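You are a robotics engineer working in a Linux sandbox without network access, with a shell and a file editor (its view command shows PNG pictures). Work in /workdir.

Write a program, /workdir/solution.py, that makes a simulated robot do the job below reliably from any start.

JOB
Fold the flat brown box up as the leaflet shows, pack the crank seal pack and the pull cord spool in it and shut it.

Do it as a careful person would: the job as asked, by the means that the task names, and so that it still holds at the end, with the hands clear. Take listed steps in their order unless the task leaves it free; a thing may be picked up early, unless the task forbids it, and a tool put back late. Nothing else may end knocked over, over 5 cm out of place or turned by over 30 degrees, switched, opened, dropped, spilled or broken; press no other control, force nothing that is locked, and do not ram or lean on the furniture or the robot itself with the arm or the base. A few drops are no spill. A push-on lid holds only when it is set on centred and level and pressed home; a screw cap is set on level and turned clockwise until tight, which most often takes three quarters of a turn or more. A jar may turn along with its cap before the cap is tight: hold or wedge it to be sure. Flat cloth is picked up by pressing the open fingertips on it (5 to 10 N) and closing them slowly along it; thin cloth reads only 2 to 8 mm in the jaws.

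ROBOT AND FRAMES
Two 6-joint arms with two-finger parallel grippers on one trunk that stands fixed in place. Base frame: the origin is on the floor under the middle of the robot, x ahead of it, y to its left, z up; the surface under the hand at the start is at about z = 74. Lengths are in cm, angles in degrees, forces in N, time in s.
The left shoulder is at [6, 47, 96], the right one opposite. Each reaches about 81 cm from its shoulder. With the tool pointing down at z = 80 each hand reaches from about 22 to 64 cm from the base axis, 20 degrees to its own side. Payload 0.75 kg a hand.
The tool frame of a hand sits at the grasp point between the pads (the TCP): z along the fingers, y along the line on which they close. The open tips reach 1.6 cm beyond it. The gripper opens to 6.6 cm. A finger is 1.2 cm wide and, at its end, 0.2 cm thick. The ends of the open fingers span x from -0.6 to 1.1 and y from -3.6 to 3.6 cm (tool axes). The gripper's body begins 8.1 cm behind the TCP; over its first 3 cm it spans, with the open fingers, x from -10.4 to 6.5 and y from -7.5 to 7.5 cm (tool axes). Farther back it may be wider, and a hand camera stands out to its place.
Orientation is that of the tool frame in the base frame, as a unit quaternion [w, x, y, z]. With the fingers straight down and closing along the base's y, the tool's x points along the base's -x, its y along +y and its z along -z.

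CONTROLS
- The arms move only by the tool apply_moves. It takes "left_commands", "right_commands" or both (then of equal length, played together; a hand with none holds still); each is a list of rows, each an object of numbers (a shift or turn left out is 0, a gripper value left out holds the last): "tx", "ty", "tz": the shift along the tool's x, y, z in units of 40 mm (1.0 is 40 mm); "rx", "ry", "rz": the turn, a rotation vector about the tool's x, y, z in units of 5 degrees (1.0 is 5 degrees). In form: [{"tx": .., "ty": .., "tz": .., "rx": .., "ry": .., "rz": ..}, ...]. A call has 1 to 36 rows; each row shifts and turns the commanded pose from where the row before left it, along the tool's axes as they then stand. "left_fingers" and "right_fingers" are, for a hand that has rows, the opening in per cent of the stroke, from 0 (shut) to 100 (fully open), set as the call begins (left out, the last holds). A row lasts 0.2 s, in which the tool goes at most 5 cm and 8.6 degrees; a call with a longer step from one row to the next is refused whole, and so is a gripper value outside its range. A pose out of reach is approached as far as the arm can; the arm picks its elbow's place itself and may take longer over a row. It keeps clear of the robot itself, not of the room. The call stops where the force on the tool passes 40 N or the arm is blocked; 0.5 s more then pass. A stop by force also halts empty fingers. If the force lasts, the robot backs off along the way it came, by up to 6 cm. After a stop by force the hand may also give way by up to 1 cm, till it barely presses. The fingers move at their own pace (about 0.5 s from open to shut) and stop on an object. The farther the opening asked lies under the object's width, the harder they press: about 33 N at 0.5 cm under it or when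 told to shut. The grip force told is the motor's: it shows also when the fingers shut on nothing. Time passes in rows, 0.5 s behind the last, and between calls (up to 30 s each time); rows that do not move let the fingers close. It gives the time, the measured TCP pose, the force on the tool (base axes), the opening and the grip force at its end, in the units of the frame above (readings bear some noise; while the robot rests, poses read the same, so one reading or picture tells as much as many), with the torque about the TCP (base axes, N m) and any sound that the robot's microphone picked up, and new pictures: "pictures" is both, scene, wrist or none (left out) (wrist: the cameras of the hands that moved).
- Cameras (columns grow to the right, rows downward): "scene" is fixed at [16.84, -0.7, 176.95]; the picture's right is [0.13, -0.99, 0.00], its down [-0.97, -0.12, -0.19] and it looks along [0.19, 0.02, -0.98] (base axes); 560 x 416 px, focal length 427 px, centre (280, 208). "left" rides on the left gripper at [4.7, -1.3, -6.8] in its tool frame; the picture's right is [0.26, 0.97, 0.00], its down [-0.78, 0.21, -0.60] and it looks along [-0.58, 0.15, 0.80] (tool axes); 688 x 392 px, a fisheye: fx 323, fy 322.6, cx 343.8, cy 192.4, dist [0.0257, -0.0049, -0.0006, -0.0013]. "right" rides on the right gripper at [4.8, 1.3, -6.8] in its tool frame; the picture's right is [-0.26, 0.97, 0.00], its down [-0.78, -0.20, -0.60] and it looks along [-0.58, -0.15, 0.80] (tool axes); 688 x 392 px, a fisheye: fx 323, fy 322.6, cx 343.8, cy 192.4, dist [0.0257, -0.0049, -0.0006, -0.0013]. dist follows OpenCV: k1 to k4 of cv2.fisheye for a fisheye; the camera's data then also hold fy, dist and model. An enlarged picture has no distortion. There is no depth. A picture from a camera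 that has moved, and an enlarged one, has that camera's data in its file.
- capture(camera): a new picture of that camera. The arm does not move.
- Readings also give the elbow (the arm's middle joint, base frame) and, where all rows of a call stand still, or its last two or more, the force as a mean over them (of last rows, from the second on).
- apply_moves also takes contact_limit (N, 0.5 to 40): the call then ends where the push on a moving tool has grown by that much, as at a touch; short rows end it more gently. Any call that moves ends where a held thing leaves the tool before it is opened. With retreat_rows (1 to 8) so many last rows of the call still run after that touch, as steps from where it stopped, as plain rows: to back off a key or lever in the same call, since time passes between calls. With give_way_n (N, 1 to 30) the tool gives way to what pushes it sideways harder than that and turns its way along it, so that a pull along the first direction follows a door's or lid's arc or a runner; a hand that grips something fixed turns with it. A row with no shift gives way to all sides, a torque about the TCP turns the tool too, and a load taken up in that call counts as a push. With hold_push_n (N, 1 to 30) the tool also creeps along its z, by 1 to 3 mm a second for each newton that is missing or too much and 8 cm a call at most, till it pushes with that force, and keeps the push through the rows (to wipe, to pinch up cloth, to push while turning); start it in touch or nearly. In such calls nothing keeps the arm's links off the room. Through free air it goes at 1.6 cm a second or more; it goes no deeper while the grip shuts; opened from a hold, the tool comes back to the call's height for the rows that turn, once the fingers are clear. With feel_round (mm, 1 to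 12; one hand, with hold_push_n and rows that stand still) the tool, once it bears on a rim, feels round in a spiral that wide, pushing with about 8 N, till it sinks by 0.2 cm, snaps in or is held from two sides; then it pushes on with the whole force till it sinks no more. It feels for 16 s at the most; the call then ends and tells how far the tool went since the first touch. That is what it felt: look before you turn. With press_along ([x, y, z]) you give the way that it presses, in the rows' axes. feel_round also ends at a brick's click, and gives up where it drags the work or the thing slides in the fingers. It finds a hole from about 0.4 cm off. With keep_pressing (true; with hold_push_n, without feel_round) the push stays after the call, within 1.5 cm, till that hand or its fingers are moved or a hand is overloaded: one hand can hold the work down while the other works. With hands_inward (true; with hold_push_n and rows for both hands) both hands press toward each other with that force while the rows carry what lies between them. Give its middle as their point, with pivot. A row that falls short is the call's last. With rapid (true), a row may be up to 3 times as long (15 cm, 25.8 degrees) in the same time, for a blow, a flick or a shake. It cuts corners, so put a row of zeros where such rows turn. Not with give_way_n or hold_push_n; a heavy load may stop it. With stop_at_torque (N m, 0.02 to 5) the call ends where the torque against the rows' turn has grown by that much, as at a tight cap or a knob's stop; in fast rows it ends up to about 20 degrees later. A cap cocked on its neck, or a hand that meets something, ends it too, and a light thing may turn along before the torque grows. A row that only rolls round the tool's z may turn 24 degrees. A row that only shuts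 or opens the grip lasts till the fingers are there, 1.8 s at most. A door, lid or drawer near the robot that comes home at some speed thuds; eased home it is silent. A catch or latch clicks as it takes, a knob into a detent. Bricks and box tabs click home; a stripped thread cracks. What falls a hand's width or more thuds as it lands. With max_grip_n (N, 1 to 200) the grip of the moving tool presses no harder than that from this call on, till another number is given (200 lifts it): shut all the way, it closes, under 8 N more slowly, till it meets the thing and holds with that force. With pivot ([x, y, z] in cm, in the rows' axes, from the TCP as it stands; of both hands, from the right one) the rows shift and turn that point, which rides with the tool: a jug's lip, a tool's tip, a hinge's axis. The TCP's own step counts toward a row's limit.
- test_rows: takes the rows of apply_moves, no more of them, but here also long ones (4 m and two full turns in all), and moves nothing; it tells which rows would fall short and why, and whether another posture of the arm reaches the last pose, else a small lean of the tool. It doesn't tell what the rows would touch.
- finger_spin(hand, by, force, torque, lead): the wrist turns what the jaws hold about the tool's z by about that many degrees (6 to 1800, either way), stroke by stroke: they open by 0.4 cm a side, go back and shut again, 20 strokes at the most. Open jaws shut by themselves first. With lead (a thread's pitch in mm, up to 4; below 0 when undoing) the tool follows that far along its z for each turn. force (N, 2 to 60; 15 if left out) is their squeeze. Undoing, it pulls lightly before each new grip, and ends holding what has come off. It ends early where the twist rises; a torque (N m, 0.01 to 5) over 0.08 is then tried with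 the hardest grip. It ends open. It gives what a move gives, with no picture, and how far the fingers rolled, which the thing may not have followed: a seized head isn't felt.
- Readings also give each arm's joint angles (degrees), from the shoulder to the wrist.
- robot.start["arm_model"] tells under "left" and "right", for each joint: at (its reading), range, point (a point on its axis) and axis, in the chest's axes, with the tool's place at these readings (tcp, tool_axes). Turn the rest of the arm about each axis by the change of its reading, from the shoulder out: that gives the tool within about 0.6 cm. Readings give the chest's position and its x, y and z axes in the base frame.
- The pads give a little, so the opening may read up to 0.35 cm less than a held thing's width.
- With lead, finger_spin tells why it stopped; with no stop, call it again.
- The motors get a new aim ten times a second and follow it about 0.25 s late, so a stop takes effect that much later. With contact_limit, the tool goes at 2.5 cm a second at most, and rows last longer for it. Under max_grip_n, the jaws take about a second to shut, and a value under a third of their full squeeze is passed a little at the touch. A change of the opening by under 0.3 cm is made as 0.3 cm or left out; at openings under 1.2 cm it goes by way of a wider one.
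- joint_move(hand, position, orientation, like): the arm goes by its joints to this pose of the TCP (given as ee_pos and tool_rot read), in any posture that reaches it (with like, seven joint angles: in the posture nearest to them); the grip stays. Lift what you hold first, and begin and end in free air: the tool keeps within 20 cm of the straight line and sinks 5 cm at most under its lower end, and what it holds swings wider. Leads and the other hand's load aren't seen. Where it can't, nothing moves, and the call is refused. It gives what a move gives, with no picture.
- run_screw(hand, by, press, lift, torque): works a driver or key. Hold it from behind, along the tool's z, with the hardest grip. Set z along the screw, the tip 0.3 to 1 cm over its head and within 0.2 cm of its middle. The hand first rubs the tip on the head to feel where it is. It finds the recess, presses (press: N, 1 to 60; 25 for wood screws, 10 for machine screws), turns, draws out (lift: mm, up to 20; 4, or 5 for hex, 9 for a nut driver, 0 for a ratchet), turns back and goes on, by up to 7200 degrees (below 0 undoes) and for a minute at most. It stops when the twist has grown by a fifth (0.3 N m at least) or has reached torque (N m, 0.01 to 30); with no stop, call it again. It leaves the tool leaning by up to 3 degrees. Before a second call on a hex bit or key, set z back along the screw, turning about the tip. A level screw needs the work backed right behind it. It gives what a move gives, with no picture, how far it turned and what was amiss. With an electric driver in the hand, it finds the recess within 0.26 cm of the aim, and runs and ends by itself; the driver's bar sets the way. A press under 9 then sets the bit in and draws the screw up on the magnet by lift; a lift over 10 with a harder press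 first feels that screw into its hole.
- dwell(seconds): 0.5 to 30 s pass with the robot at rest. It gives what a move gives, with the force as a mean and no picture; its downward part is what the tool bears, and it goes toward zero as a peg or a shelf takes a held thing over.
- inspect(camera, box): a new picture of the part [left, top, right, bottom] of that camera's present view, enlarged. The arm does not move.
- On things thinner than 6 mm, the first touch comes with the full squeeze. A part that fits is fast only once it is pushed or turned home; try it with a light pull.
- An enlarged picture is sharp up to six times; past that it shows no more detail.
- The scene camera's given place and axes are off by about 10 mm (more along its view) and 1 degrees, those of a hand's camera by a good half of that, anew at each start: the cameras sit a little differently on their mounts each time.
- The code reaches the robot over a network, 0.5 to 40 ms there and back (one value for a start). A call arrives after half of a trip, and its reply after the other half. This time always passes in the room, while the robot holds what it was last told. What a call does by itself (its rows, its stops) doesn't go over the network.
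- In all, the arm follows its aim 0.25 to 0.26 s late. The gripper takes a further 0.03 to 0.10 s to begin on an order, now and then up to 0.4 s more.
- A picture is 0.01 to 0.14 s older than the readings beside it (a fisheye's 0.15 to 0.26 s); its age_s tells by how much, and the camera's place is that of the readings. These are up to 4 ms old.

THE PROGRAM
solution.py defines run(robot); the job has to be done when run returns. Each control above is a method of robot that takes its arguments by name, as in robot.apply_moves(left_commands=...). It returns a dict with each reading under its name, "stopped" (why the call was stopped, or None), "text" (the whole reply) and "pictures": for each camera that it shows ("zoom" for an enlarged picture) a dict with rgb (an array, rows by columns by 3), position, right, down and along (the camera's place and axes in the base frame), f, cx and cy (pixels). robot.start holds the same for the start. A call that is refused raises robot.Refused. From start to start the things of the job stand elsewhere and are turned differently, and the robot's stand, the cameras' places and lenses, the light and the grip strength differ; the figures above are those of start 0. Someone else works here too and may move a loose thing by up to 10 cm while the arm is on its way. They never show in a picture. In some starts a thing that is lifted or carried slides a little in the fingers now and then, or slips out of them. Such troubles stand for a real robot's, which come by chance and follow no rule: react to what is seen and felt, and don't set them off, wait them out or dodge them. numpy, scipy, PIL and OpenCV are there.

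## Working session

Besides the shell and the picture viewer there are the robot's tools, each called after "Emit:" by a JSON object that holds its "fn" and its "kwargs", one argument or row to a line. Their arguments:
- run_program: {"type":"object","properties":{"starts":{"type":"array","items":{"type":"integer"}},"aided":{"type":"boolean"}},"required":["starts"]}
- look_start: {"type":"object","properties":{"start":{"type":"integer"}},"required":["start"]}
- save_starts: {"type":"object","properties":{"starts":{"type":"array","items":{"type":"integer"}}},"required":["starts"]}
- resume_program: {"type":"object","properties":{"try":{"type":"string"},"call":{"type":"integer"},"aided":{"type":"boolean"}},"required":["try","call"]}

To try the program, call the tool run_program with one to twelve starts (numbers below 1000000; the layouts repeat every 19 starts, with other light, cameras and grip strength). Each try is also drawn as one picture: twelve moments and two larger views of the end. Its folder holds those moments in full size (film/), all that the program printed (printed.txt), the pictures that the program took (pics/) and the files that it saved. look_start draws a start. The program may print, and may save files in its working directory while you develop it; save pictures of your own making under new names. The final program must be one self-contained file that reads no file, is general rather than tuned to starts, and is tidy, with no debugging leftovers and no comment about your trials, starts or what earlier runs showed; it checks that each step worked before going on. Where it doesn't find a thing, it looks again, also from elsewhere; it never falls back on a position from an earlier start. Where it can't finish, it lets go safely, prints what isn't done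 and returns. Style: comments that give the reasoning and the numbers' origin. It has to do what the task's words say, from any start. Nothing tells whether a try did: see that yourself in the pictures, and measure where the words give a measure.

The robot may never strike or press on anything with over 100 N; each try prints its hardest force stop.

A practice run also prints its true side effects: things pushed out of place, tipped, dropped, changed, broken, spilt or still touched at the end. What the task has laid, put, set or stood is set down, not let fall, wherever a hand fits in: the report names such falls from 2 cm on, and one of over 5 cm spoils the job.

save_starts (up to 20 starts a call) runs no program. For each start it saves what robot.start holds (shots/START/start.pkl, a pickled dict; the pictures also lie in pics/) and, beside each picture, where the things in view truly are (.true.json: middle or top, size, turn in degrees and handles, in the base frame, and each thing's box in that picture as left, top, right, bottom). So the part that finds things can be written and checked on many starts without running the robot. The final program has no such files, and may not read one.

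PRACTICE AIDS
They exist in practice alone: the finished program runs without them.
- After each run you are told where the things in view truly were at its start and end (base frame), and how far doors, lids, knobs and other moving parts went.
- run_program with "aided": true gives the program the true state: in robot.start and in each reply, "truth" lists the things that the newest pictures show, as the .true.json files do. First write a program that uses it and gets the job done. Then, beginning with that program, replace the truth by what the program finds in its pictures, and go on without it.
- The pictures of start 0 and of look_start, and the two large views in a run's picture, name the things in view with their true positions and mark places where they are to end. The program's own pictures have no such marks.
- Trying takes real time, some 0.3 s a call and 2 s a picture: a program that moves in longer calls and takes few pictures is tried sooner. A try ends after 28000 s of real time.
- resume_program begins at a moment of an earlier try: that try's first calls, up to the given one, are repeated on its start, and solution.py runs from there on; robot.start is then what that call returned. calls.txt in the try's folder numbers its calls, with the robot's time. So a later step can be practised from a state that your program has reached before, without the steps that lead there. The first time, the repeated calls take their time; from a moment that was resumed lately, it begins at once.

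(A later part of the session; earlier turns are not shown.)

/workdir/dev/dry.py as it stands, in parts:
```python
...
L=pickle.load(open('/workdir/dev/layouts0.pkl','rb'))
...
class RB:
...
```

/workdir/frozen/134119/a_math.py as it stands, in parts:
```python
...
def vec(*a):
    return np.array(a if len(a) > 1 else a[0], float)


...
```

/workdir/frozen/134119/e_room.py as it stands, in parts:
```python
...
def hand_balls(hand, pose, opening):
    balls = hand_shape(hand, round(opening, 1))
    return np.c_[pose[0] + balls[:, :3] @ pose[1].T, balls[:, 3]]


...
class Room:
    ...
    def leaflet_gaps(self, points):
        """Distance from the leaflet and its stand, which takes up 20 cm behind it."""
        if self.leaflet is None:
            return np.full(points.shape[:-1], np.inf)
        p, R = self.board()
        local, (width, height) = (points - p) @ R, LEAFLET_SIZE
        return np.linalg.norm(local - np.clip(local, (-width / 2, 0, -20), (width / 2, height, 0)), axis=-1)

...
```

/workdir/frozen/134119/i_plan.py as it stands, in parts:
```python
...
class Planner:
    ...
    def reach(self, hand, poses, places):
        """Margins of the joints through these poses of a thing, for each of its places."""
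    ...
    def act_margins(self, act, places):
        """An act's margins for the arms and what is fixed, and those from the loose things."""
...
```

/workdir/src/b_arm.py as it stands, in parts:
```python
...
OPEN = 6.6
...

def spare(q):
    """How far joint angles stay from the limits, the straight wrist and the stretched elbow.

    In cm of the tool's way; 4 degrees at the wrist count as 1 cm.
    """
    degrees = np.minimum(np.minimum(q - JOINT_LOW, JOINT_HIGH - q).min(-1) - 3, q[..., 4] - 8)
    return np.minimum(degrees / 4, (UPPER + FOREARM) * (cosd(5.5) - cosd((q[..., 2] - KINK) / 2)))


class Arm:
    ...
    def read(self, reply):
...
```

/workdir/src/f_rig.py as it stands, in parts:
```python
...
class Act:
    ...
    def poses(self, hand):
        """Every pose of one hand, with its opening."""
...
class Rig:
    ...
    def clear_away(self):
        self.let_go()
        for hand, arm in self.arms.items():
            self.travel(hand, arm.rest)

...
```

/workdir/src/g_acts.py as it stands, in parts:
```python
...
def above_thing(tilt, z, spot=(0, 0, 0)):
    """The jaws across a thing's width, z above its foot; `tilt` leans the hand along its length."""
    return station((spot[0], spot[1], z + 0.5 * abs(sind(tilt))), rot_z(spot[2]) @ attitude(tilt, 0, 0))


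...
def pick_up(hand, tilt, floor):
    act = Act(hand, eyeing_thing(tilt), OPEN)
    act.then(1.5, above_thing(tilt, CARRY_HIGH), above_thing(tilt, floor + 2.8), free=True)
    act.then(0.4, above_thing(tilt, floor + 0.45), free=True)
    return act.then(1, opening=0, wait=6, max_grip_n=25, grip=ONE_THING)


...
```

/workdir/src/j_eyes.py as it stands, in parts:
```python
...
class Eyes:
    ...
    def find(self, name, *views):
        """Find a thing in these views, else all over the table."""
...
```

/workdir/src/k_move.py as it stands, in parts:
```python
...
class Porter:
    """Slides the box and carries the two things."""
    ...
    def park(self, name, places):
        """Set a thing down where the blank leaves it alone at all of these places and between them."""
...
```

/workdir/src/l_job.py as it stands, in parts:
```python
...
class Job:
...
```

```bash
cd /workdir && cat src/k_move.py src/i_plan.py
```

```text
from j_eyes import *  #dev


# ---------------------------------------------------------------- sliding and carrying

def glide(*places):
    """Places along straight lines through the given ones, about 0.7 cm or 2 degrees apart."""
    legs = [np.linspace(a, b, int(apart(a, b) / 0.7) + 2)[1:] for a, b in zip(places, places[1:])]
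    return np.vstack([places[0], *legs])


class Porter:
    """Slides the box and carries the two things."""

    def __init__(self, rig, eyes, planner):
        self.rig, self.eyes, self.planner = rig, eyes, planner
        self.scene, self.room = rig.scene, rig.room

    def handles(self):
        """Acts that take hold of the box so as to slide it, the best first."""
        angles, handles = self.scene.angles, []
        for lean, s, hand, flip in itertools.product((0, 22), (1, -1), HANDS, (1, -1)):
            if angles["side" + mark(s)] > 80:
                act = grip_side(hand, angles, s, lean, flip)
                balls = act.balls(hand)
                gaps = card_gaps(balls[:, :3], angles)
                if all((gap - balls[:, 3]).min() > 0.5 for panel, gap in gaps.items() if panel != "side" + mark(s)):
                    handles.append(act)
        if max(angles["front"], angles["top"], angles["back"], angles["flap"]) < 5:
            # Fingertips hold flat card better than the table does; with the jaws open they also turn it.
            for v, lean, (hand, own), turn in itertools.product((2, 17), (10, 30), SIDE.items(), (45, 0, 90)):
                act = hold(hand, (0, v), (lean * cosd(turn), -lean * own * sind(turn), -own * turn), 14, OPEN)
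                balls = act.balls(hand)
                gaps = card_gaps(balls[:, :3], angles)
                if all((gaps[panel] - balls[:, 3]).min() > 0.5 for panel in ("side+", "side-") if angles[panel] > 5):
                    handles.append(act)
        return handles

    def choose_slide(self, target):
        """The handle and the way that get nearest to the target, and the things that lie in that way."""
        place, options = self.scene.place.copy(), []
        middle = (place + target) / 2
        corners = ([], [(*place[:2], target[2])], [(*target[:2], place[2])], [(*middle[:2], place[2]), (*middle[:2], target[2])])
        handles = self.handles()
        for corner in corners:
            way = glide(place, *map(vec, corner), target)
            # What is tight already where the box lies may stay so, but must not get tighter.
            card, card_loose = (m - np.minimum(m[..., :1] - 0.1, 0) for m in self.planner.card_margins(self.scene.angles, way))
            for number, act in enumerate(handles):
                margins, loose = self.planner.act_margins(act, way)
                count = np.r_[np.minimum(margins, card) < 0, True].argmax()
                if count > 1:
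                    blocking = [name for name, m in zip(self.room.things, np.minimum(loose, card_loose)) if m[:count].min() < 0]
                    cost = (0.4 * apart(way[count - 1], target) + 0.3 * strain(margins[:count].min()) + 0.005 * count
                            + PARKING_COST * len(blocking) + 0.01 * number + 0.3 * act.last[1].any())
                    options.append((cost, act, way[:count], blocking))
        return min(options, key=lambda option: option[0])[1:] if options else (None, [place], [])

    def slide(self, target, later):
        """Slide the box toward a target; False if it can't be brought nearer. `later` are the places after that."""
        rig = self.rig
        act, way, blocking = self.choose_slide(target)
        log("SLIDE", self.scene.place, "->", target, way[-1], len(way), act and (act.hand, act.last[0][0]), blocking)  #dev
        if apart(way[-1], target) > max(apart(way[0], target) - 2, 0.1):
            return False
        if blocking:
            self.park(blocking[0], [*way[::4], *later])
            return True
        rig.let_go()
        rig.make_way(act.hand, [(in_room(place, act.last)[0][0], OPEN) for place in way[::2]])
        rig.approach(act, way[0])
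        if not self.eyes.look(act.hand):
            return True
        way += np.linspace(1, 0, len(way))[:, None] * (self.scene.place - way[0])
        rig.perform(act, way[0])
        poses, pushes = zip(*(in_room(place, act.last)[0] for place in way))
        # Pressed card takes about 4 N along the way; a gripped box next to nothing.
        stations = [(pose, push + 4 * push.any() * unit(pose[0] - before[0] + 1e-6))
                    for before, pose, push in zip(poses, poses[1:], pushes[1:])]
        arrived = rig.move(5, {act.hand: stations})
        self.scene.unsettle(1, 3, way[-1] if arrived else None)
        if not arrived:
            raise Trouble("sliding the box was stopped")
        start, opening = act.starts[act.hand]
        rig.move(1, {act.hand: [(poses[-1], np.zeros(3))]}, fingers={act.hand: opening}, wait=2)
        rig.move(1.5, {act.hand: in_room(way[-1], start)})
        self.eyes.look(act.hand)
        return True

    def choose_carry(self, name, goals):
        """The hand, its tilt and the stations that take a thing to one of the goals (x, y, yaw, cost)."""
        start, options = self.room.things[name], []
        grips = start[2] + vec(0, 180) if name == PACK else np.arange(0, 360, 30)
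        ends = np.array([((*start[:2], yaw), (x, y, yaw + (turn + flip - yaw + 180) % 360 - 180))
                         for x, y, turn, _ in goals for yaw in grips for flip in (0, 180)])
        costs = np.repeat(goals[:, 3], 2 * len(grips)) + 0.003 * np.abs(ends[:, 1, 2] - ends[:, 0, 2])
        ways = np.linspace(ends[:, 0], ends[:, 1], 26, axis=1)
        for hand, tilt in itertools.product(HANDS, (0, 15, -15, 30, -30)):
            margins = self.planner.act_margins(pick_up(hand, tilt, 0), ways.reshape(-1, 3))[0].reshape(len(ways), -1).min(1)
            options += [(cost, hand, tilt, way) for cost, way in zip(costs + strain(margins) + 0.01 * abs(tilt), ways) if cost < np.inf]
        card = placed(self.scene.place[None], np.vstack(folded(COVERS, self.scene.angles)))[0]
        standing = np.vstack([card[card[:, 2] > TABLE + 1.5], (999, 0, 0)])
        for _, hand, tilt, way in sorted(options, key=lambda option: option[0])[:150]:
            heights = np.interp(cdist(way[:, :2], standing[:, :2]).min(1), (8, 14), (CARRY_HIGH, CARRY_LOW))
            stations = [in_room(place, above_thing(tilt, z))[0] for place, z in zip(way, heights)]
            ends = [in_room(way[i], above_thing(tilt, z))[0] for i in (0, -1) for z in (1.3, CARRY_HIGH)]
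            angles = [self.rig.arms[hand].ik(pose) - self.rig.arms[hand].errors[:6] for pose, _ in ends + stations[::3]]
            if self.rig.clearance(hand, angles, OPEN, name).min() > 0.6:
                return hand, tilt, way, stations
        return None

    def carry(self, name, goals):
        """Take a thing to one of the goals and look where it has come to lie; False if no hand can."""
        rig, eyes = self.rig, self.eyes
        rig.let_go()
        searched = False
        for _ in range(5):
            choice = self.choose_carry(name, goals)
            if choice is None:
                return False
            hand, tilt, way, stations = choice
            log("CARRY", name, hand, tilt, way[0], way[-1])  #dev
            planned = self.room.things[name]
            take = pick_up(hand, tilt, eyes.floor(way[0]))
            rig.retire(OTHER[hand])
            rig.approach(take, way[0])
            # Someone may have moved it meanwhile.
            seen = eyes.spot(name, rig.views("scene", hand))
            if seen is None and not searched:
                eyes.find(name)
                searched = True
                continue
            self.room.things[name] = planned if seen is None else seen
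            if apart(self.room.things[name], planned, 8) < 1.2:
                break
        else:
            raise Trouble(f"the {name} does not stay where it is seen")
        start = way[0] + self.room.things[name] - planned
        rig.perform(take, start)
        try:
            box = self.scene.place.copy()
            if not rig.move(2, {hand: stations}):
                raise Trouble(f"carrying the {name} was stopped ({rig.reply['stopped']})")
            if eyes.recognise(rig.views("scene")) and apart(self.scene.place, box) > 1:
                raise Trouble("the box has been moved")
            self.put_down(name, hand, tilt, way[-1])
        except Trouble as trouble:
            print("Trouble:", trouble)
            log("TROUBLE", trouble)  #dev
            if ONE_THING[0] < rig.arms[hand].opening < ONE_THING[1]:
                # It is still in the hand, so it goes back to where it lay.
                p, R = rig.arms[hand].true_pose()
                above = vec(p[0], p[1], TABLE + CARRY_HIGH + 1.6), R
                rig.move(1.5, {hand: [(above, np.zeros(3)), *in_room(start, above_thing(tilt, CARRY_HIGH))]})
                self.put_down(name, hand, tilt, start)
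            else:
                rig.back_off(hand, OPEN)
        eyes.find(name, *rig.views("scene", hand))
        return True

    def put_down(self, name, hand, tilt, place):
        self.room.things[name] = place
        self.rig.perform(set_down(hand, tilt, self.eyes.floor(place)), place)

    def park(self, name, places):
        """Set a thing down where the blank leaves it alone at all of these places and between them."""
        size = np.linalg.norm(CORNERS[name][:, :2], axis=1).max()
        spots = grid(np.arange(24, 60, 2.5), np.arange(-46, 10, 2.5), [TABLE])
        free = [-outside_by(self.room.table, spots) - 1.5, self.room.leaflet_gaps(spots) - 3,
                *(thing_gaps(*thing, spots) - 3 for thing in self.room.things.items() if thing[0] != name)]
        # The right hand has to fetch it again, and points straight down to about 62 cm from its shoulder.
        spots = spots[(np.min(free, 0) > size) & (cdist(spots[:, :2], self.rig.arms["right"].shoulder[None, :2])[:, 0] < 62)]
        flat = np.vstack(COVERS)[::2]
        now, later = (cdist(spots, placed(some, flat).reshape(-1, 3)).min(1) - size
                      for some in (self.scene.place[None], glide(self.scene.place, *places)[::5]))
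        # Fingers work up to 5 cm outside the blank's edge.
        costs = 0.4 * np.maximum(5 - later, 0) + 0.02 * np.linalg.norm(spots[:, :2] - self.room.things[name][:2], axis=1)
        best = [i for i in np.argsort(costs) if now[i] > 1][:8]
        self.planner.parked.append(name)
        if not best or not self.carry(name, np.array([(*spots[i, :2], turn, costs[i]) for i in best for turn in (0, 60, 120)])):
            raise Trouble(f"the {name} is in the way and cannot be moved aside")
from h_steps import *  #dev


# ---------------------------------------------------------------- where to work
#
# The arms reach each step only with the box in some places, so it is slid about between steps.
# Margins are in cm, below 0 where something can't be done. Sliding the box once costs 1.

PLACES = grid(np.arange(23, 52, 1.5), np.arange(-14, 31, 2), np.arange(-45, 46, 7.5))
COMPASS = np.array([(cosd(a), sind(a)) for a in range(0, 360, 20)])
PARKING_COST = 2.0


def outermost(balls):
    """Of each layer 2.5 cm thick, the balls that stand out farthest to some side."""
    level = np.round(balls[:, 2] / 2.5)
    layers = [balls[level == z] for z in np.unique(level)]
    return np.vstack([layer[np.unique((layer[:, :2] @ COMPASS.T + layer[:, 3:]).argmax(0))] for layer in layers])


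def strain(margin):
    return np.where(margin < 0, np.inf, 0.08 * np.maximum(3 - margin, 0) ** 2)


def apart(a, b, degrees=3):
    """How far places lie apart, with so many degrees of turn counting as 1 cm."""
    return np.linalg.norm((a - b) / (1, 1, degrees), axis=-1)


class Planner:
    def __init__(self, rig):
        self.rig, self.room = rig, rig.room
        self.maps, self.things = {}, {}
        self.parked = []    # a thing's name for each time that it was moved aside

    def reach(self, hand, poses, places):
        """Margins of the joints through these poses of a thing, for each of its places."""
        arm, margins = self.rig.arms[hand], np.full(len(places), np.inf)
        alive, q = np.arange(len(places)), None
        for (p, R), _ in poses:
            some = places[alive]
            q = arm.ik((placed(some, p[None])[:, 0], turned(some, R.T).swapaxes(1, 2)), q)
            margins[alive] = np.minimum(margins[alive], spare(q - arm.errors[:6]) - 0.5)
            keep = margins[alive] >= 0
            alive, q = alive[keep], q[keep]
        return margins

    def thing_margins(self, balls, places):
        """Margins from each loose thing, as a row for each."""
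        balls = balls[balls[:, 2] - balls[:, 3] < 3]
        points = placed(places, balls[:, :3])
        return np.array([(thing_gaps(*thing, points) - balls[:, 3]).min(1, initial=99) - 1.3
                         for thing in self.room.things.items()]).reshape(-1, len(places))

    def act_margins(self, act, places):
        """An act's margins for the arms and what is fixed, and those from the loose things."""
        margins, loose = np.full(len(places), np.inf), np.full((len(self.room.things), len(places)), np.inf)
        for hand in act.starts:
            margins = np.minimum(margins, self.reach(hand, act.poses(hand), places))
            alive, balls = margins >= 0, act.balls(hand)
            if alive.any():
                loose[:, alive] = np.minimum(loose[:, alive], self.thing_margins(balls, places[alive]))
                balls = outermost(balls) if alive.sum() > 50 else balls
                gaps = self.room.fixed_gaps(placed(places[alive], balls[:, :3])) - balls[:, 3]
                margins[alive] = np.minimum(margins[alive], gaps.min(1) - 0.3)
        return margins, loose

    def on_table_by(self, points, places):
        return -outside_by(self.room.table, placed(places, points)).max(1)

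    def card_margins(self, angles, places):
        """The same for the box itself. Flat card may hang over the table's edge or lie under the deck."""
        balls = flat_points(np.vstack(folded(COVERS, angles)))
        margins = np.minimum(self.on_table_by(RIMS[0], places) + 3,
                             self.room.leaflet_gaps(placed(places, outermost(balls)[:, :3])).min(1) - 0.5)
        high = balls[balls[:, 2] > 2.3]
        if len(high):
            margins = np.minimum(margins, deck_gaps(placed(places, outermost(high)[:, :3])).min(1) - 0.5)
        thin = balls[np.unique(np.round(balls / 2.5), axis=0, return_index=True)[1]]
        return margins, self.thing_margins(thin, places)

    def weigh(self, step, angles, places):
        """The ways to do a step, the cost of each at each place, and where each loose thing blocks it."""
        before, after = self.card_margins(angles, places), self.card_margins({**angles, **step.result}, places)
        card, card_loose = np.minimum(before[0], after[0]), np.minimum(before[1], after[1])
        some = card >= 0
        ways, costs, blocked, known = step.ways(angles), [], [], {}
        for held, act in ways:
            margins, loose = card.copy(), card_loose.copy()
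            if held and ball_gaps(held.balls(held.hand, -1), act.balls(act.hand)).min() < 0.8:
                margins[:] = -1
            else:
                for part in filter(None, (held, act)):
                    if part not in known:
                        known[part] = self.act_margins(part, places[some])
                    margins[some] = np.minimum(margins[some], known[part][0])
                    loose[:, some] = np.minimum(loose[:, some], known[part][1])
            if held:
                margins = np.minimum(margins, self.on_table_by(held.poses(held.hand)[-1][0][0][None], places) + 1)
            costs.append(strain(margins) + 0.02 * len(costs))
            blocked.append(loose < 0)
        return ways, np.array(costs), dict(zip(self.room.things, np.swapaxes(blocked, 0, 1)))

    def without(self, weighed, gone):
        """The costs of the ways if these things are out of the way."""
        _, costs, blocked = weighed
        return np.where(np.any([blocked[name] for name in self.room.things if name not in gone], 0), np.inf, costs)

    def chart(self, steps, angles):
        """Weigh each step at all PLACES, anew whenever a loose thing has moved."""
        if any(apart(place, self.things.get(name, 0), 10) > 1.5 for name, place in self.room.things.items()):
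            self.maps, self.things = {}, dict(self.room.things)
        for step in steps:
            if step not in self.maps:
                self.maps[step] = self.weigh(step, angles, PLACES)
            angles = {**angles, **step.result}

    def rule_out(self, step, place):
        self.maps[step][1][:, apart(PLACES, place) < 3] = np.inf

    def itinerary(self, steps, here, place, gone):
        """The cost of all steps and the box's place for each; `here` weighs the first at its present place."""
        values = [np.zeros(len(PLACES))]
        for i in reversed(range(len(steps))):
            packed = [step.name for step in steps[:i + 1]]
            own = self.without(self.maps[steps[i]], [*gone, *packed]).min(0)
            values.insert(0, own + np.minimum(values[0], 1 + values[0].min()))
        places, totals = [], []
        for now, later in zip(values, values[1:]):
            nearest = apart(PLACES, place).argmin()
            staying = now[nearest]
            if not places:
                staying = self.without(here, [*gone, steps[0].name]).min() + min(later[nearest], 1 + later.min())
            moving = 1 + now + 0.02 * apart(PLACES, place)
            place = PLACES[moving.argmin()] if moving.min() < staying else place
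            places.append(place)
            totals.append(min(moving.min(), staying))
        return totals[0], places

    def plan(self, steps, angles, place):
        """The cheapest course: its cost, the box's place for each step, and the things to move aside first."""
        self.chart(steps, angles)
        here, courses = self.weigh(steps[0], angles, place[None]), []
        for count in range(len(self.room.things) + 1):
            for gone in itertools.combinations(self.room.things, count):
                cost, places = self.itinerary(steps, here, place, gone)
                courses.append((cost + PARKING_COST * sum(1 + self.parked.count(name) for name in gone), places, gone))
        return min(courses, key=lambda course: course[0])
```

```bash
cd /workdir && cat src/f_rig.py src/e_room.py
```

```text
from e_room import *  #dev


# ---------------------------------------------------------------- moving

def station(point, R, push=(0, 0, 0), contact=TIP):
    """A tool pose that brings `contact` (tool frame) to a point, and the push of the fingers there."""
    return (vec(point) - R @ contact, R), vec(push)


def in_room(place, *stations):
    """Stations of a thing's frame in the base frame, with the thing at this place."""
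    frame = on_table(place)
    return [(compose(frame, pose), frame[1] @ push) for pose, push in stations]


class Act:
    """What a hand does in one go, in the frame of what it works on.

    It comes to `start` through free air with the jaws `opening` wide and then runs its legs.
    `helper` is the start and opening of the other hand, if that joins in.
    """

    def __init__(self, hand, start, opening, helper=None):
        self.hand, self.legs, self.last = hand, [], start
        self.starts = {hand: (start, opening), **({OTHER[hand]: helper} if helper else {})}

    def then(self, speed, *stations, other=None, opening=None, **options):
        """Add a leg through stations, at `speed` cm a row; options are those of Rig.perform."""
        paths = {self.hand: stations, **({OTHER[self.hand]: other} if other else {})}
        self.legs.append((speed, paths, opening, options))
        self.last = stations[-1] if stations else self.last
        return self

    def poses(self, hand):
        """Every pose of one hand, with its opening."""
        (pose, _), opening = self.starts[hand]
        poses = [(pose, opening)]
        for _, paths, width, _ in self.legs:
            opening = opening if width is None or hand != self.hand else width
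            poses += [(pose, opening) for pose, _ in paths.get(hand, ())]
        return poses

    def balls(self, hand, first=0):
        """The room that one hand takes up, thinned out to one ball a cubic centimetre."""
        balls = np.vstack([hand_balls(hand, *pose) for pose in self.poses(hand)[first:]])
        return balls[np.unique(np.round(balls), axis=0, return_index=True)[1]]


class Rig:
    """Both arms, moved by true poses, and the cameras."""

    def __init__(self, robot):
        self.robot, self.reply = robot, robot.start
        self.arms = {hand: Arm(hand, robot.start) for hand in HANDS}
        self.scene, self.room = Scene(self.arms), Room()
        self.clicks = 0
        self.holding = None    # the act by which a hand is pressing the box down
        self.jolted = []    # an idle hand whose commanded pose was reset by the other's stop

    def take(self, reply):
        self.reply = reply
        self.clicks += sum(line.count("click") for line in reply["text"].splitlines() if "heard" in line)
        for arm in self.arms.values():
            arm.read(reply)

    def play(self, paths, fingers=None, wait=0, free=False, **options):
        """Run paths (hand: list of motor angles and push) together; False if they were cut short.

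        fingers gives openings in cm; wait adds rows at rest; free says that nothing is touched
        on the way, so that the joints' lag can be learned from it.
        """
        paths, self.jolted = {**{hand: [] for hand in self.jolted}, **paths}, []
        count = max(max(len(path) for path in paths.values()) + wait, 1)
        paths = {hand: list(path) or [(self.arms[hand].goal, self.arms[hand].push)] for hand, path in paths.items()}
        paths = {hand: path + path[-1:] * (count - len(path)) for hand, path in paths.items()}
        for hand, width in (fingers or {}).items():
            options[hand + "_fingers"] = float(np.clip(100 * width / OPEN, 0, 100))
        before = {hand: self.arms[hand].q for hand in paths}
        for i in range(0, count, 36):
            rows = {hand + "_commands": self.arms[hand].rows(path[i:i + 36]) for hand, path in paths.items()}
            self.take(self.robot.apply_moves(**rows, **options))
            trace(self, paths)  #dev
            if self.reply["stopped"] or "out of reach" in self.reply["text"]:
                for hand, arm in self.arms.items():
                    if hand in paths:
                        arm.resync()
                    elif self.reply["stopped"]:
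                        arm.command, self.jolted = arm.read_pose, [hand]
                return False
        for hand in paths:
            if free and not self.arms[hand].astray():
                self.arms[hand].learn_lag(self.arms[hand].q - before[hand])
        return True

    def path(self, hand, stations, speed, turn):
        """A path through stations of the base frame, in straight lines."""
        arm = self.arms[hand]
        path = [(arm.goal, arm.push)]
        for pose, push in stations:
            q, before = path[-1]
            leg = arm.straight(q, pose, speed, turn)
            # A push grows by 3 N a row at most.
            leg += leg[-1:] * (int(norm(push - before) / 3) + 1 - len(leg))
            path += [(q, before + (push - before) * (i + 1) / len(leg)) for i, q in enumerate(leg)]
        return path[1:]

    def move(self, speed, stations, turn=7.0, **options):
        """Take the hands through their stations (hand: list) at `speed` cm and `turn` degrees a row."""
        return self.play({hand: self.path(hand, way, speed, turn) for hand, way in stations.items()}, **options)

    def perform(self, act, place):
        """Run an act's legs on a thing at this place; Trouble as soon as one goes wrong.

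        Besides the options of `play`, a leg may have `relax` (stop pushing first, where the
        hand now is), `grip` (the least and greatest opening that means "held") and `sliding`
        (card is meant to slide in the jaws, which the robot may take for a loss and stop).
        """
        arm = self.arms[act.hand]
        for speed, paths, opening, options in act.legs:
            options = dict(options, fingers=None if opening is None else {act.hand: opening})
            (least, most), sliding = options.pop("grip", (-1, 99)), options.pop("sliding", False)
            if options.pop("relax", False):
                arm.goal, arm.push = arm.q.copy(), np.zeros(3)
            stations = {hand: in_room(place, *way) for hand, way in paths.items()}
            done = self.move(speed, stations, **options)
            if sliding and "left the tool" in (self.reply["stopped"] or ""):
                done = self.move(speed, {hand: way[-1:] for hand, way in stations.items()}, **options)
            if not done:
                raise Trouble(f"the {act.hand} hand was stopped ({self.reply['stopped'] or 'out of reach'})")
            if options.get("free") and arm.astray():
                raise Trouble(f"the {act.hand} hand has met something")
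            if not least <= arm.opening <= most:
                raise Trouble(f"the {act.hand} hand's grip reads {arm.opening} cm")

    def back_off(self, hand, opening):
        """Stop pushing, let go, and draw the fingers out the way they point, then upward."""
        arm = self.arms[hand]
        arm.goal, arm.push = arm.q.copy(), np.zeros(3)
        self.play({hand: []})
        self.play({hand: []}, {hand: opening}, wait=2, max_grip_n=200)
        for back, up in ((4, 0), (2, 5), (0, 3)):
            p, R = arm.true_pose(arm.goal)
            pose = p - back * R[:, 2] + up * UP, R
            if arm.motor_angles(pose, arm.goal) is not None and self.room.fixed_gaps(pose[0] - 10 * R[:, 2]) > 3:
                self.move(1.2, {hand: [(pose, np.zeros(3))]})

    def free_hands(self):
        """After trouble: every hand that is at the work draws back, the one that holds the box down last."""
        for hand, arm in self.arms.items():
            if not self.is_holding(hand) and self.clearance(hand, [arm.q], arm.opening)[0] < 2:
                self.back_off(hand, OPEN if arm.opening > 3 else 3)
        self.let_go()

    def from_other(self, hand, balls):
        other = self.arms[OTHER[hand]]
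        return ball_gaps(balls, arm_balls(other, other.goal, other.opening))

    def clearance(self, hand, angles, opening, load=None):
        """For each set of motor angles, how far the arm stays from everything but its load (cm)."""
        balls = np.vstack([arm_balls(self.arms[hand], q, opening) for q in angles])
        points, (p, R) = balls[:, :3], on_table(self.scene.place)
        gaps = [*card_gaps((points - p) @ R, self.scene.angles).values(), points[:, 2] - TABLE,
                *(thing_gaps(*thing, points) for thing in self.room.things.items() if thing[0] != load),
                self.room.fixed_gaps(points) + 1]
        gaps = np.minimum(np.min(gaps, 0) - balls[:, 3], self.from_other(hand, balls) - 0.5)
        return gaps.reshape(len(angles), -1).min(1)

    def route(self, hand, q1, opening):
        """Joint sweeps from where the hand is to q1 that keep 2.5 cm clear, or nearly; else None."""
        arm = self.arms[hand]
        q0 = arm.goal

        def raised(q, back, up):
            p, R = arm.true_pose(q)
            return arm.motor_angles((p - back * R[:, 2] + up * UP, R), q)

        def slack(vias):
            path = [q for a, b in zip([q0] + vias, vias + [q1]) for q, _ in arm.sweep(a, b, 2.5, 10)]
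            tips = np.array([arm.fk(q)[0] for q in path])
            # Near its two ends the way may be as tight as they are.
            wanted = np.min([np.minimum(2.5, gap - 0.3 + 0.2 * np.linalg.norm(tips - arm.fk(q)[0], axis=1))
                             for q, gap in zip((q0, q1), ends)], 0)
            return (self.clearance(hand, path, opening) - wanted).min()

        ends = self.clearance(hand, (q0, q1), opening)
        rises = ((0, 0), (6, 0), (0, 7), (6, 7), (4, 14))
        lists = [[raised(q, *rise) for q, rise in ((q0, a), (q1, b)) if any(rise)] for a in rises for b in rises]
        lists = sorted((vias for vias in lists if all(q is not None for q in vias)), key=len)
        middle = (q0 + q1) / 2
        detours = [q for q in (raised(middle, 0, 12), raised(middle, 10, 15), arm.rest) if q is not None]
        lists += [vias[:1] + [q] + vias[1:] for q in detours for vias in lists if len(vias) != 1]
        best = (-np.inf, None)
        for vias in lists:
            best = max(best, (slack(vias), vias), key=lambda b: b[0])
            if best[0] >= 0:
                break
        if best[0] > -1.2:
            return [row for a, b in zip([q0] + best[1], best[1] + [q1]) for row in arm.sweep(a, b)]

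    def travel(self, hand, q, opening=OPEN, polite=False):
        """Bring a hand through free air to motor angles q; an idle other hand makes way, unless `polite`."""
        arm, other = self.arms[hand], OTHER[hand]
        if np.abs(q - arm.goal).max() < 0.5 and abs(opening - arm.opening) < 0.3:
            return
        crowded = self.from_other(hand, arm_balls(arm, q, opening)).min() < 0.5
        rows = None if crowded else self.route(hand, q, opening)
        if rows is None and not polite and not self.is_holding(other):
            self.retire(other)
            rows = self.route(hand, q, opening)
        if rows is None:
            raise Trouble(f"no free way for the {hand} hand")
        if not self.play({hand: rows}, {hand: opening}, free=True):
            self.back_off(hand, opening)
            raise Trouble(f"the {hand} hand was stopped on its way")
        if arm.astray():
            # Then the robot's commanded pose isn't the one reckoned with, but where the joints tell.
            log("ASTRAY", hand)  #dev
            arm.command = arm.fk(arm.q - arm.expected_lag(arm.q))
            self.play({hand: []}, wait=2)

    def retire(self, hand):
        self.travel(hand, self.arms[hand].rest, polite=True)

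    def clear_away(self):
        self.let_go()
        for hand, arm in self.arms.items():
            self.travel(hand, arm.rest)

    def is_holding(self, hand):
        return self.holding is not None and self.holding.hand == hand

    def make_way(self, hand, poses):
        """Send the other hand off if it is idle and within 2 cm of these poses (with openings) of this one."""
        arm = self.arms[hand]
        balls = np.vstack([arm_balls(arm, arm.ik(pose), opening) for pose, opening in poses])
        if self.from_other(hand, balls).min() < 2 and not self.is_holding(OTHER[hand]):
            self.retire(OTHER[hand])

    def approach(self, act, place):
        """Bring the act's hands to their starts."""
        if len(act.starts) == 1:
            self.make_way(act.hand, [(compose(on_table(place), pose), w) for pose, w in act.poses(act.hand)])
        for hand, (start, opening) in act.starts.items():
            q = self.arms[hand].motor_angles(in_room(place, start)[0][0])
            if q is None:
                raise Trouble(f"the {hand} hand cannot reach its work")
            self.travel(hand, q, opening)

    def let_go(self):
        """Lift the hand that holds the box down."""
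        if self.holding is not None:
            hand, arm = self.holding.hand, self.arms[self.holding.hand]
            p, R = arm.true_pose()
            poses = [(p + up * UP, R) for up in (0.3, 8.5)]
            self.make_way(hand, [(pose, arm.opening) for pose in poses])
            self.holding = None
            self.move(2, {hand: [(pose, np.zeros(3)) for pose in poses]})

    def viewpoints(self, hand, target, distance=26):
        """Motor angles from which the hand's camera sees a point, those from straight above first."""
        arm = self.arms[hand]
        sights = [-UP] + [rot_z(a) @ rot_y(tilt) @ -UP for tilt in (22, 42) for a in range(0, 360, 45)]
        found = []
        for sight, spin in itertools.product(sights, range(0, 360, 45)):
            # The fingers take up the picture's lower part, so the point is put 15 degrees above its middle.
            camera = target - distance * sight, axes(sight, (cosd(spin), sind(spin), 0)) @ rot_x(-15)
            q = arm.motor_angles(compose(camera, invert(arm.mount())))
            if q is not None and spare(q) > 1.5 and abs(q[3]) < 120:
                found.append(q)
        return [q for q, gap in zip(found, self.clearance(hand, found, OPEN) if found else ()) if gap > 3]

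    def views(self, *cameras):
        # A picture can be a quarter of a second old, so the arms first come to rest.
        self.take(self.robot.dwell(seconds=0.5))
        return [View(c, self.robot.capture(camera=c)["pictures"][c], self.arms.get(c)) for c in cameras]

    def shots(self, views):
        return [(view.picture, view.world_pose(self.scene.state)) for view in views]
from e_find import *  #dev


# ---------------------------------------------------------------- keeping clear

def finger_balls(opening, depths):
    """Points (as balls of no size) on both fingers' long edges, so far behind their ends."""
    d = vec(depths)[:, None]
    x = np.hstack([-0.08 - 0.353 * d, 0.9 + 0.208 * d])
    y = opening / 2 + np.hstack([0.096 * d, 0.256 + 0.41 * d])
    return np.array([(x[k, i], s * y[k, j], 1.6 - d[k, 0], 0)
                     for k in range(len(d)) for i in (0, 1) for j in (0, 1) for s in (1, -1)])


@functools.lru_cache(None)
def hand_shape(hand, opening):
    """Balls (x, y, z, radius in the tool frame) that cover the fingers, rail, camera, motor and wrist."""
    balls = [(x, s * (opening / 2 + 1.5), z, 1.3) for s in (1, -1) for x in (-1.3, 0, 1.5) for z in (-5, -7)]
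    balls += [(x, y, -9.1, 1.3) for x in (-0.8, 0.8) for y in np.linspace(-6.5, 6.5, 7)]
    balls += [(5.3, -1.3 * SIDE[hand], -8.3, 1.2), (3.2, -1.3 * SIDE[hand], -9, 1.0)]
    balls += [(-1.2, 0, -12, 3.2), (-5.2, 0, -13, 2.0), (-8.7, 0, -12.3, 3.0), (0, 0, -16.3, 4.2), (0, 0, -20, 3.6)]
    return np.vstack([balls, finger_balls(opening, np.arange(0, 5.7, 0.8))])


def hand_balls(hand, pose, opening):
    balls = hand_shape(hand, round(opening, 1))
    return np.c_[pose[0] + balls[:, :3] @ pose[1].T, balls[:, 3]]


def arm_balls(arm, q, opening):
    """The hand and forearm at motor angles q as balls in the base frame."""
    elbow, wrist, R = arm.chain(q + arm.offsets(q))
    t = np.linspace(0.15, 1, 7)[:, None]
    return np.vstack([hand_balls(arm.name, (wrist + R[:, 2] * HAND, R), opening),
                      np.c_[wrist + t * (elbow - wrist), np.full(7, 3.4)]])


def ball_gaps(balls, others):
    return (cdist(balls[:, :3], others[:, :3]) - others[:, 3]).min(1) - balls[:, 3]


def deck_gaps(points):
    """The robot refuses to bring a hand within x < 17.9 and z < 83.5, where its own deck is."""
    dx, dz = points[..., 0] - 17.9, points[..., 2] - 83.5
    return np.where((dx > 0) | (dz > 0), np.hypot(np.maximum(dx, 0), np.maximum(dz, 0)), np.maximum(dx, dz))


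def thing_gaps(name, place, points):
    p, R = on_table(place)
    local = (points - p) @ R
    if name == PACK:
        aside = np.linalg.norm(np.maximum(np.abs(local[..., :2]) - (5, 2.5), 0), axis=-1)
    else:
        aside = np.maximum(np.linalg.norm(local[..., :2], axis=-1) - 2.6, 0)
    return np.hypot(aside, np.maximum(local[..., 2] - 2, 0))


class Room:
    """The table and what stands on it besides the box."""

    def __init__(self):
        self.table, self.leaflet = None, None
        self.things = {}    # the pack and the spool, while they lie outside the box: name: place

    def board(self):
        return compose(on_table(self.leaflet), (np.zeros(3), LEAFLET_AXES))

    def leaflet_gaps(self, points):
        """Distance from the leaflet and its stand, which takes up 20 cm behind it."""
        if self.leaflet is None:
            return np.full(points.shape[:-1], np.inf)
        p, R = self.board()
        local, (width, height) = (points - p) @ R, LEAFLET_SIZE
        return np.linalg.norm(local - np.clip(local, (-width / 2, 0, -20), (width / 2, height, 0)), axis=-1)

    def fixed_gaps(self, points):
        """Distance from what a hand has to go round; beyond the shoulders, walls may stand."""
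        return np.min([deck_gaps(points), self.leaflet_gaps(points) - 1, 62 - points[..., 1]], 0)

    def backdrop(self, picture, pose):
        """The picture at half size: +1 for card that may be the box's, -1 where it surely isn't.

        Walls, floor and the leaflet's drawings are brown too, so they count for nothing.
        """
        rows, columns = picture.light[::2, ::2].shape
        pixels = grid(2 * np.arange(rows), 2 * np.arange(columns))[:, ::-1]
        ground = picture.on_plane(pixels, TABLE, pose)
        over_table = outside_by(self.table, ground) < -1 if self.table else True
        on_board = np.zeros(len(ground), bool)
        if self.leaflet is not None:
            p, R = self.board()
            eye, end = (pose[0] - p) @ R, (ground - p) @ R
            met = eye + (end - eye) * (eye[2] / np.maximum(eye[2] - end[:, 2:], 1e-3))
            on_board = (end[:, 2] < 0) & (np.abs(met[:, 0]) < LEAFLET_SIZE[0] / 2 + 2) & (met[:, 1] < LEAFLET_SIZE[1] + 2)
        card, table, white = (mask[::2, ::2].ravel() for mask in (picture.card, picture.table, picture.white))
        return (np.float32(card & over_table & ~on_board) - (table | white & on_board)).reshape(rows, columns)
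```

```bash
cd /workdir && cat src/j_eyes.py
```

```text
from i_plan import *  #dev


# ---------------------------------------------------------------- looking

# Points to look at when searching the table; each picture takes in some 25 cm round its point.
SEARCH_POINTS = ((36, 10), (34, -18), (50, -15), (34, 32), (48, 12), (34, -38))


class Eyes:
    """Keeps track of the box and the two things, and looks from elsewhere when they don't show."""

    def __init__(self, rig):
        self.rig, self.scene, self.room = rig, rig.scene, rig.room
        self.first = {c: View(c, rig.robot.start["pictures"][c], rig.arms.get(c)) for c in (*HANDS, "scene")}

    def tour(self, *points):
        """Views of the table: by the fixed camera with the hands aside, then by the hands' cameras."""
        self.rig.clear_away()
        yield self.rig.views("scene")
        for x, y in (*points, *SEARCH_POINTS):
            hand = "left" if y > 8 else "right"
            self.rig.retire(OTHER[hand])
            if self.go_to_view((hand, q) for q in self.rig.viewpoints(hand, vec(x, y, TABLE), 32)):
                yield self.rig.views("scene", hand)

    def go_to_view(self, options):
        """Take the first of some viewpoints (hand, motor angles) to which there is a way; returns its hand."""
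        for hand, q in itertools.islice(options, 4):
            with contextlib.suppress(Trouble):
                self.rig.travel(hand, q)
                return hand

    def survey(self):
        """Find everything, and measure the arms' errors on the flat blank."""
        rig, room, shots = self.rig, self.room, []
        unmounted = [hand for hand in HANDS if not self.scene.learn_mount(self.first[hand])]
        room.leaflet = find_leaflet(rig.shots([self.first["scene"]]))
        for views in self.tour():
            shots += rig.shots(views)
            room.table, place = find_table(shots), find_blank(shots)
            if room.table and place is not None:
                self.scene.state[PLACE] = place
                if self.recognise(views, WIDE_REACHES):
                    break
        else:
            raise Trouble("the flat box is nowhere to be seen")
        seen = views + [view for hand in HANDS for view in self.calibrate(hand, hand in unmounted)]
        rig.clear_away()
        seen += rig.views("scene")
        room.table = find_table(rig.shots(seen))
        leaflet = find_leaflet(rig.shots(seen[-1:]))
        room.leaflet = room.leaflet if leaflet is None else leaflet
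        for name in CORNERS:
            self.find(name, seen[-1])

    def calibrate(self, hand, unmounted):
        """Five pictures of the blank, each from where it tells most, bring a hand's error under 2 mm."""
        self.rig.retire(OTHER[hand])
        targets = placed(self.scene.place[None], vec((0, -12, 0), (0, 3, 0), (0, 20, 0)))[0]
        options, good = self.promises([hand], targets), []
        for _ in range(8):
            known = np.linalg.inv(self.scene.cov)
            options.sort(key=lambda option: -np.linalg.slogdet(known + option[1])[1])
            if self.go_to_view(where for where, _ in options):
                views = self.rig.views(hand)
                unmounted = unmounted and not self.scene.learn_mount(views[0])
                good += views * self.recognise(views, WIDE_REACHES)
            options = options[1:]
            if len(good) == 5:
                break
        if len(good) < 3:
            raise Trouble(f"the {hand} hand's camera does not make out the box")
        return good

    def promises(self, hands, targets):
        """Viewpoints (hand, motor angles) on these targets, each with the information that it should give."""
        found, state = [], self.scene.state
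        for hand, target in itertools.product(hands, targets):
            for q in self.rig.viewpoints(hand, target):
                view = copy.copy(self.first[hand])
                view.q, picture = q, view.picture
                outline = silhouette(picture, view.box_pose(state), self.scene.angles)
                # Only what stands out against the table counts, and not what the black fingers hide.
                behind = picture.on_plane(outline[2], TABLE, view.world_pose(state))
                clear = ((outside_by(self.room.table, behind) < 0) & (self.room.leaflet_gaps(behind) > 0)
                         & (picture.sample(picture.light, outline[2]) > 110))
                found.append(((hand, q), self.scene.evidence(view, state, [part[clear] for part in outline], 0.5)[0]))
        return found

    def recognise(self, views, reaches=REACHES):
        """Bring the box's place and creases up to date; False if these pictures don't show it."""
        scene, known = self.scene, self.scene.cov.copy()
        backdrops = [self.room.backdrop(*shot) for shot in self.rig.shots(views)]
        # The box is sought as expected, then as moved by someone, at last with other creases too.
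        for surprise in range(3):
            if surprise == 1:
                scene.unsettle(8, 25)
            if surprise == 2:
                scene.loosen(15, CREASES)
            state, cov, fitting = scene.fit(views, reaches, scene.search(views, backdrops, surprise > 0))
            misfit = scene.misfit(views, backdrops, state)
            dev_seen(self, views, state, cov, surprise, fitting, misfit)  #dev
            if fitting >= 25 and misfit < 20:
                scene.adopt(state)
                scene.cov = cov
                return True
        scene.cov = known
        return False

    def look(self, *hands):
        """Look at the box with the fixed camera and these hands'; True if all is where it was thought to be."""
        before, things = self.scene.place.copy(), dict(self.room.things)
        self.scene.unsettle(0.35, 1)
        views = self.rig.views("scene", *hands)
        if not self.recognise(views):
            if not any(self.recognise(views) for views in self.tour(before[:2])):
                raise Trouble("the box cannot be made out")
            return False
        for name, old in things.items():
            new = self.spot(name, views[:1])
            if new is not None and apart(new, old, 10) > 1.5:
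                self.room.things[name] = new
        if apart(self.scene.place, before) > 1.3:
            self.rig.let_go()
            return False
        return all(self.room.things[name] is old for name, old in things.items())

    def measure(self, creases, within):
        """Look at creases from up to three better viewpoints, till they are known to within so many degrees."""
        for _ in range(3):
            worst = max(creases, key=self.scene.doubt)
            if self.scene.doubt(worst) <= within:
                return
            self.rig.clear_away()
            target = placed(self.scene.place[None], panel_middle(self.scene.angles, worst)[None])[0]
            known, i = np.linalg.inv(self.scene.cov), INDEX[worst]
            options = sorted(self.promises(HANDS, target), key=lambda option: np.linalg.inv(known + option[1])[i, i])
            hand = self.go_to_view(where for where, _ in options)
            if hand:
                self.recognise(self.rig.views("scene", hand))

    def floor(self, place):
        """How far over the table a thing lies at this place: it may be on card."""
        p, R = on_table(self.scene.place)
        gaps = card_gaps((vec(*place[:2], TABLE + CARD)[None] - p) @ R, self.scene.angles)
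        return CARD if min(gaps.values()) < 0.2 else 0.0

    def spot(self, name, views):
        """Where these views show a thing, with its turn taken as near as can be to the last; or None."""
        old = self.room.things.get(name)
        found = find_thing(name, self.rig.shots(views), self.room.table, 0 if old is None else self.floor(old), old)
        dev_spotted(self, name, views, found)  #dev
        if found and found[1] > 0.45:
            place = found[0]
            if old is not None:
                place[2] = old[2] + (name == PACK) * ((place[2] - old[2] + 90) % 180 - 90)
            return place

    def find(self, name, *views):
        """Find a thing in these views, else all over the table."""
        points = [place[:2] for place in (self.room.things.get(name), self.scene.place) if place is not None]
        for attempt in itertools.chain([views] if views else [], self.tour(*points)):
            place = self.spot(name, attempt)
            if place is not None:
                self.room.things[name] = place
                return
        raise Trouble(f"the {name} is nowhere to be seen")
```

```bash
cd /workdir && cat > /tmp/dbg.py <<'E'
import sys
src=open('/workdir/dev/dry.py').read().split("for a in args:")[0]
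sys.argv=['x']; exec(src)
def mk(i):
    global job,out
    l=copy.deepcopy(L[i]); out=[]
    job=Job(RB(i)); r=job.room; r.table,r.leaflet,r.things=l['table'],l['leaflet'],l['things']; job.scene.state[PLACE]=l['place']
    job.rig.clear_away(); return job
job=mk(14); print(job.room.leaflet, job.room.things, job.room.leaflet_gaps(vec((51,2.1,74),(51,2.1,80),(51,2.1,90))))
P=job.planner; st=job.room.things[SPOOL]
for hand in HANDS:
  for tilt in (0,15,-15,30,-30,45,-45):
    pl=np.array([(*st[:2],y) for y in range(0,360,30)])
    act=pick_up(hand,tilt,0)
    print(hand,tilt,np.round(P.act_margins(act,pl)[0],1), np.round(P.reach(hand,act.poses(hand),pl),0))
job=mk(2); P=job.planner
for hand in ['right']:
  for tilt in (0,15,-15,30,-30):
    act=pick_up(hand,tilt,0)
    for pl in (np.array([(59,-21,60),(59,-21,240)]),np.array([(32.7,2.7,82.5),(32.7,2.7,262.5)])):
        print(hand,tilt,np.round(P.act_margins(act,pl)[0],1), np.round(P.reach(hand,act.poses(hand),pl),0))
E
python3 /tmp/dbg.py
```

```text
[52.8  30.45 15.15] {'crank seal pack': array([ 44.5, -11.4,  90. ]), 'pull cord spool': array([ 51. ,   2.1, 105. ])} [10.88 12.43 17.81]
left 0 [-1.7 -1.7 -1.8 -1.8 -1.8 -1.8 -1.8 -1.8 -1.7 -1.7 -1.7 -1.7] [-2. -2. -2. -2. -2. -2. -2. -2. -2. -2. -2. -2.]
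left 15 [-0.7 -1.8 -1.9 -2.  -2.1 -2.1 -2.  -1.9 -1.8 -0.8  0.1  0.1] [-1. -2. -2. -2. -2. -2. -2. -2. -2. -1.  0.  0.]
left -15 [-2.  -1.9 -1.9 -1.8  0.4  0.4 -1.8 -1.9 -1.9 -2.  -2.  -2. ] [-2. -2. -2. -2.  0.  0. -2. -2. -2. -2. -2. -2.]
left 30 [ 1.  -2.2 -2.4 -2.5 -2.5 -2.5 -2.5 -2.4 -2.2  1.   2.8  2.8] [ 1. -2. -2. -2. -3. -3. -2. -2. -2.  1.  3.  3.]
left -30 [-2.5 -2.4 -2.3  1.2  3.   3.   1.2 -2.3 -2.4 -2.5 -2.5 -2.5] [-3. -2. -2.  1.  3.  3.  1. -2. -2. -3. -3. -3.]
left 45 [ 1.6 -3.  -3.1 -3.1 -3.6 -3.6 -3.1 -3.1 -3.   1.6  1.1  1.1] [ 2. -3. -3. -3. -4. -4. -3. -3. -3.  2.  1.  1.]
left -45 [-3.2 -3.2 -3.1  1.5  1.1  1.   1.5 -3.1 -3.2 -3.2 -3.4 -3.4] [-3. -3. -3.  2.  1.  1.  2. -3. -3. -3. -3. -3.]
right 0 [-1.8 -1.7 -1.7 -1.8 -1.8 -1.8 -1.9 -1.9 -1.9 -1.9 -1.8 -1.8] [-2. -2. -2. -2. -2. -2. -2. -2. -2. -2. -2. -2.]
right 15 [-0.4 -1.8 -1.8 -1.8 -1.9 -2.  -2.1 -2.1 -2.1 -2.1 -2.  -1.9] [-0. -2. -2. -2. -2. -2. -2. -2. -2. -2. -2. -2.]
right -15 [-2.  -2.1 -2.1 -2.  -2.  -2.  -1.9 -1.9 -1.9 -1.9 -1.9 -2. ] [-2. -2. -2. -2. -2. -2. -2. -2. -2. -2. -2. -2.]
right 30 [-0.7  1.   1.2 -0.6 -2.3 -2.4 -2.5 -2.6 -2.6 -2.5 -2.5 -2.3] [-1.  1.  1. -1. -2. -2. -3. -3. -3. -3. -2. -2.]
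right -30 [-2.5 -2.6 -2.6 -2.6 -2.5 -2.4 -0.   1.3  1.5 -0.2 -2.4 -2.5] [-3. -3. -3. -3. -2. -2. -0.  1.  1. -0. -2. -2.]
right 45 [-0.5  2.3  1.1  0.2 -3.  -3.1 -3.1 -3.4 -3.6 -3.1 -3.1 -3. ] [-1.  2.  1.  0. -3. -3. -3. -3. -4. -3. -3. -3.]
right -45 [-3.2 -3.3 -3.5 -3.2 -3.2 -3.2 -0.5  2.1  1.   0.2 -3.1 -3.2] [-3. -3. -4. -3. -3. -3. -1.  2.  1.  0. -3. -3.]
right 0 [-0.1 -1.7] [-0. -2.]
right 0 [1.6 0. ] [2. 0.]
right 15 [ 2.7 -2. ] [ 3. -2.]
right 15 [ 4.2 -1.9] [ 4. -2.]
right -15 [-1.9  2.9] [-2.  3.]
right -15 [-1.8  4. ] [-2.  4.]
right 30 [ 4.  -2.5] [ 4. -2.]
right 30 [ 3.3 -2.5] [ 3. -2.]
right -30 [-2.5  4.1] [-2.  4.]
right -30 [-2.5  3. ] [-2.  3.]
```

View /workdir/shots/14/pics/000_scene.png

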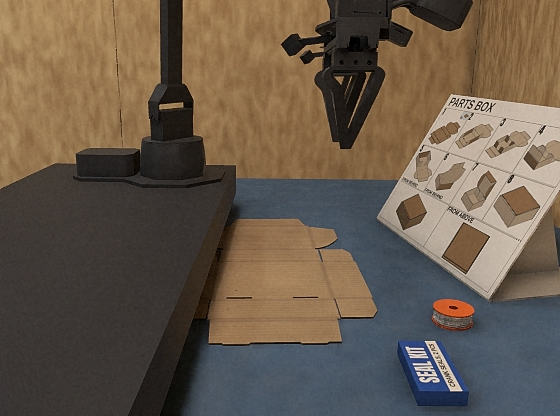

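```bash
cd /workdir && cat > /tmp/dbg.py <<'E'
import sys
src=open('/workdir/dev/dry.py').read().split("for a in args:")[0]
sys.argv=['x']; exec(src)
def mk(i):
    global job,out
    l=copy.deepcopy(L[i]); out=[]
    job=Job(RB(i)); r=job.room; r.table,r.leaflet,r.things=l['table'],l['leaflet'],l['things']; job.scene.state[PLACE]=l['place']
    job.rig.clear_away(); return job
job=mk(14)
rc=Rig.clearance
def cl(self,hand,angles,opening,load=None):
    r=rc(self,hand,angles,opening,load)
    if load: CL.append(np.round(r,1))
    return r
Rig.clearance=cl; CL=[]
cc=Porter.choose_carry
def c2(self,name,goals):
    print(goals[::3]); r=cc(self,name,goals); print(len(CL),CL[:3]); return r
Porter.choose_carry=c2
try: job.porter.park(SPOOL,[vec(32,16,7.5)])
except Trouble as e: print(e)
for t in (0,15,30,-30):
    b=hand_balls('right',above_thing(t,1.3)[0],OPEN); print(t,(b[:,2]-b[:,3]).min())
print(open('/workdir/src/b_arm.py').read()[open('/workdir/src/b_arm.py').read().find('def spare'):][:900])
E
python3 /tmp/dbg.py
```

```text
[[ 54.    -8.5    0.     0.22]
 [ 54.   -11.     0.     0.27]
 [ 54.   -13.5    0.     0.32]
 [ 56.5  -13.5    0.     0.33]
 [ 54.   -16.     0.     0.37]
 [ 56.5  -16.     0.     0.38]
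 [ 59.   -16.     0.     0.4 ]
 [ 54.   -18.5    0.     0.42]]
1 [array([1.3, 8. , 1.3, 7.1, 3.7, 3.7, 3.7, 3.7, 3.7, 3.7, 3.6, 3.5, 3.7])]
0 1.3000000000000003
15 1.3025881904510253
30 1.3050000000000002
-30 1.305
def spare(q):
    """How far joint angles stay from the limits, the straight wrist and the stretched elbow.

    In cm of the tool's way; 4 degrees at the wrist count as 1 cm.
    """
    degrees = np.minimum(np.minimum(q - JOINT_LOW, JOINT_HIGH - q).min(-1) - 3, q[..., 4] - 8)
    return np.minimum(degrees / 4, (UPPER + FOREARM) * (cosd(5.5) - cosd((q[..., 2] - KINK) / 2)))


class Arm:
    """One arm: kinematics, the errors of its readings, and the lag of its soft joints.

    "Motor" angles are those that the robot reads and aims at; "true" ones differ from
    them by offsets that are measured with the hand's camera (see Job.calibrate).
    """

    def __init__(self, name, start):
        self.name = name
        self.side = SIDE[name]
        self.shoulder = vec(start["chest position"]) + vec(start["arm_model"][name]["point"][1])
        # The left arm counts its three roll joints 
```

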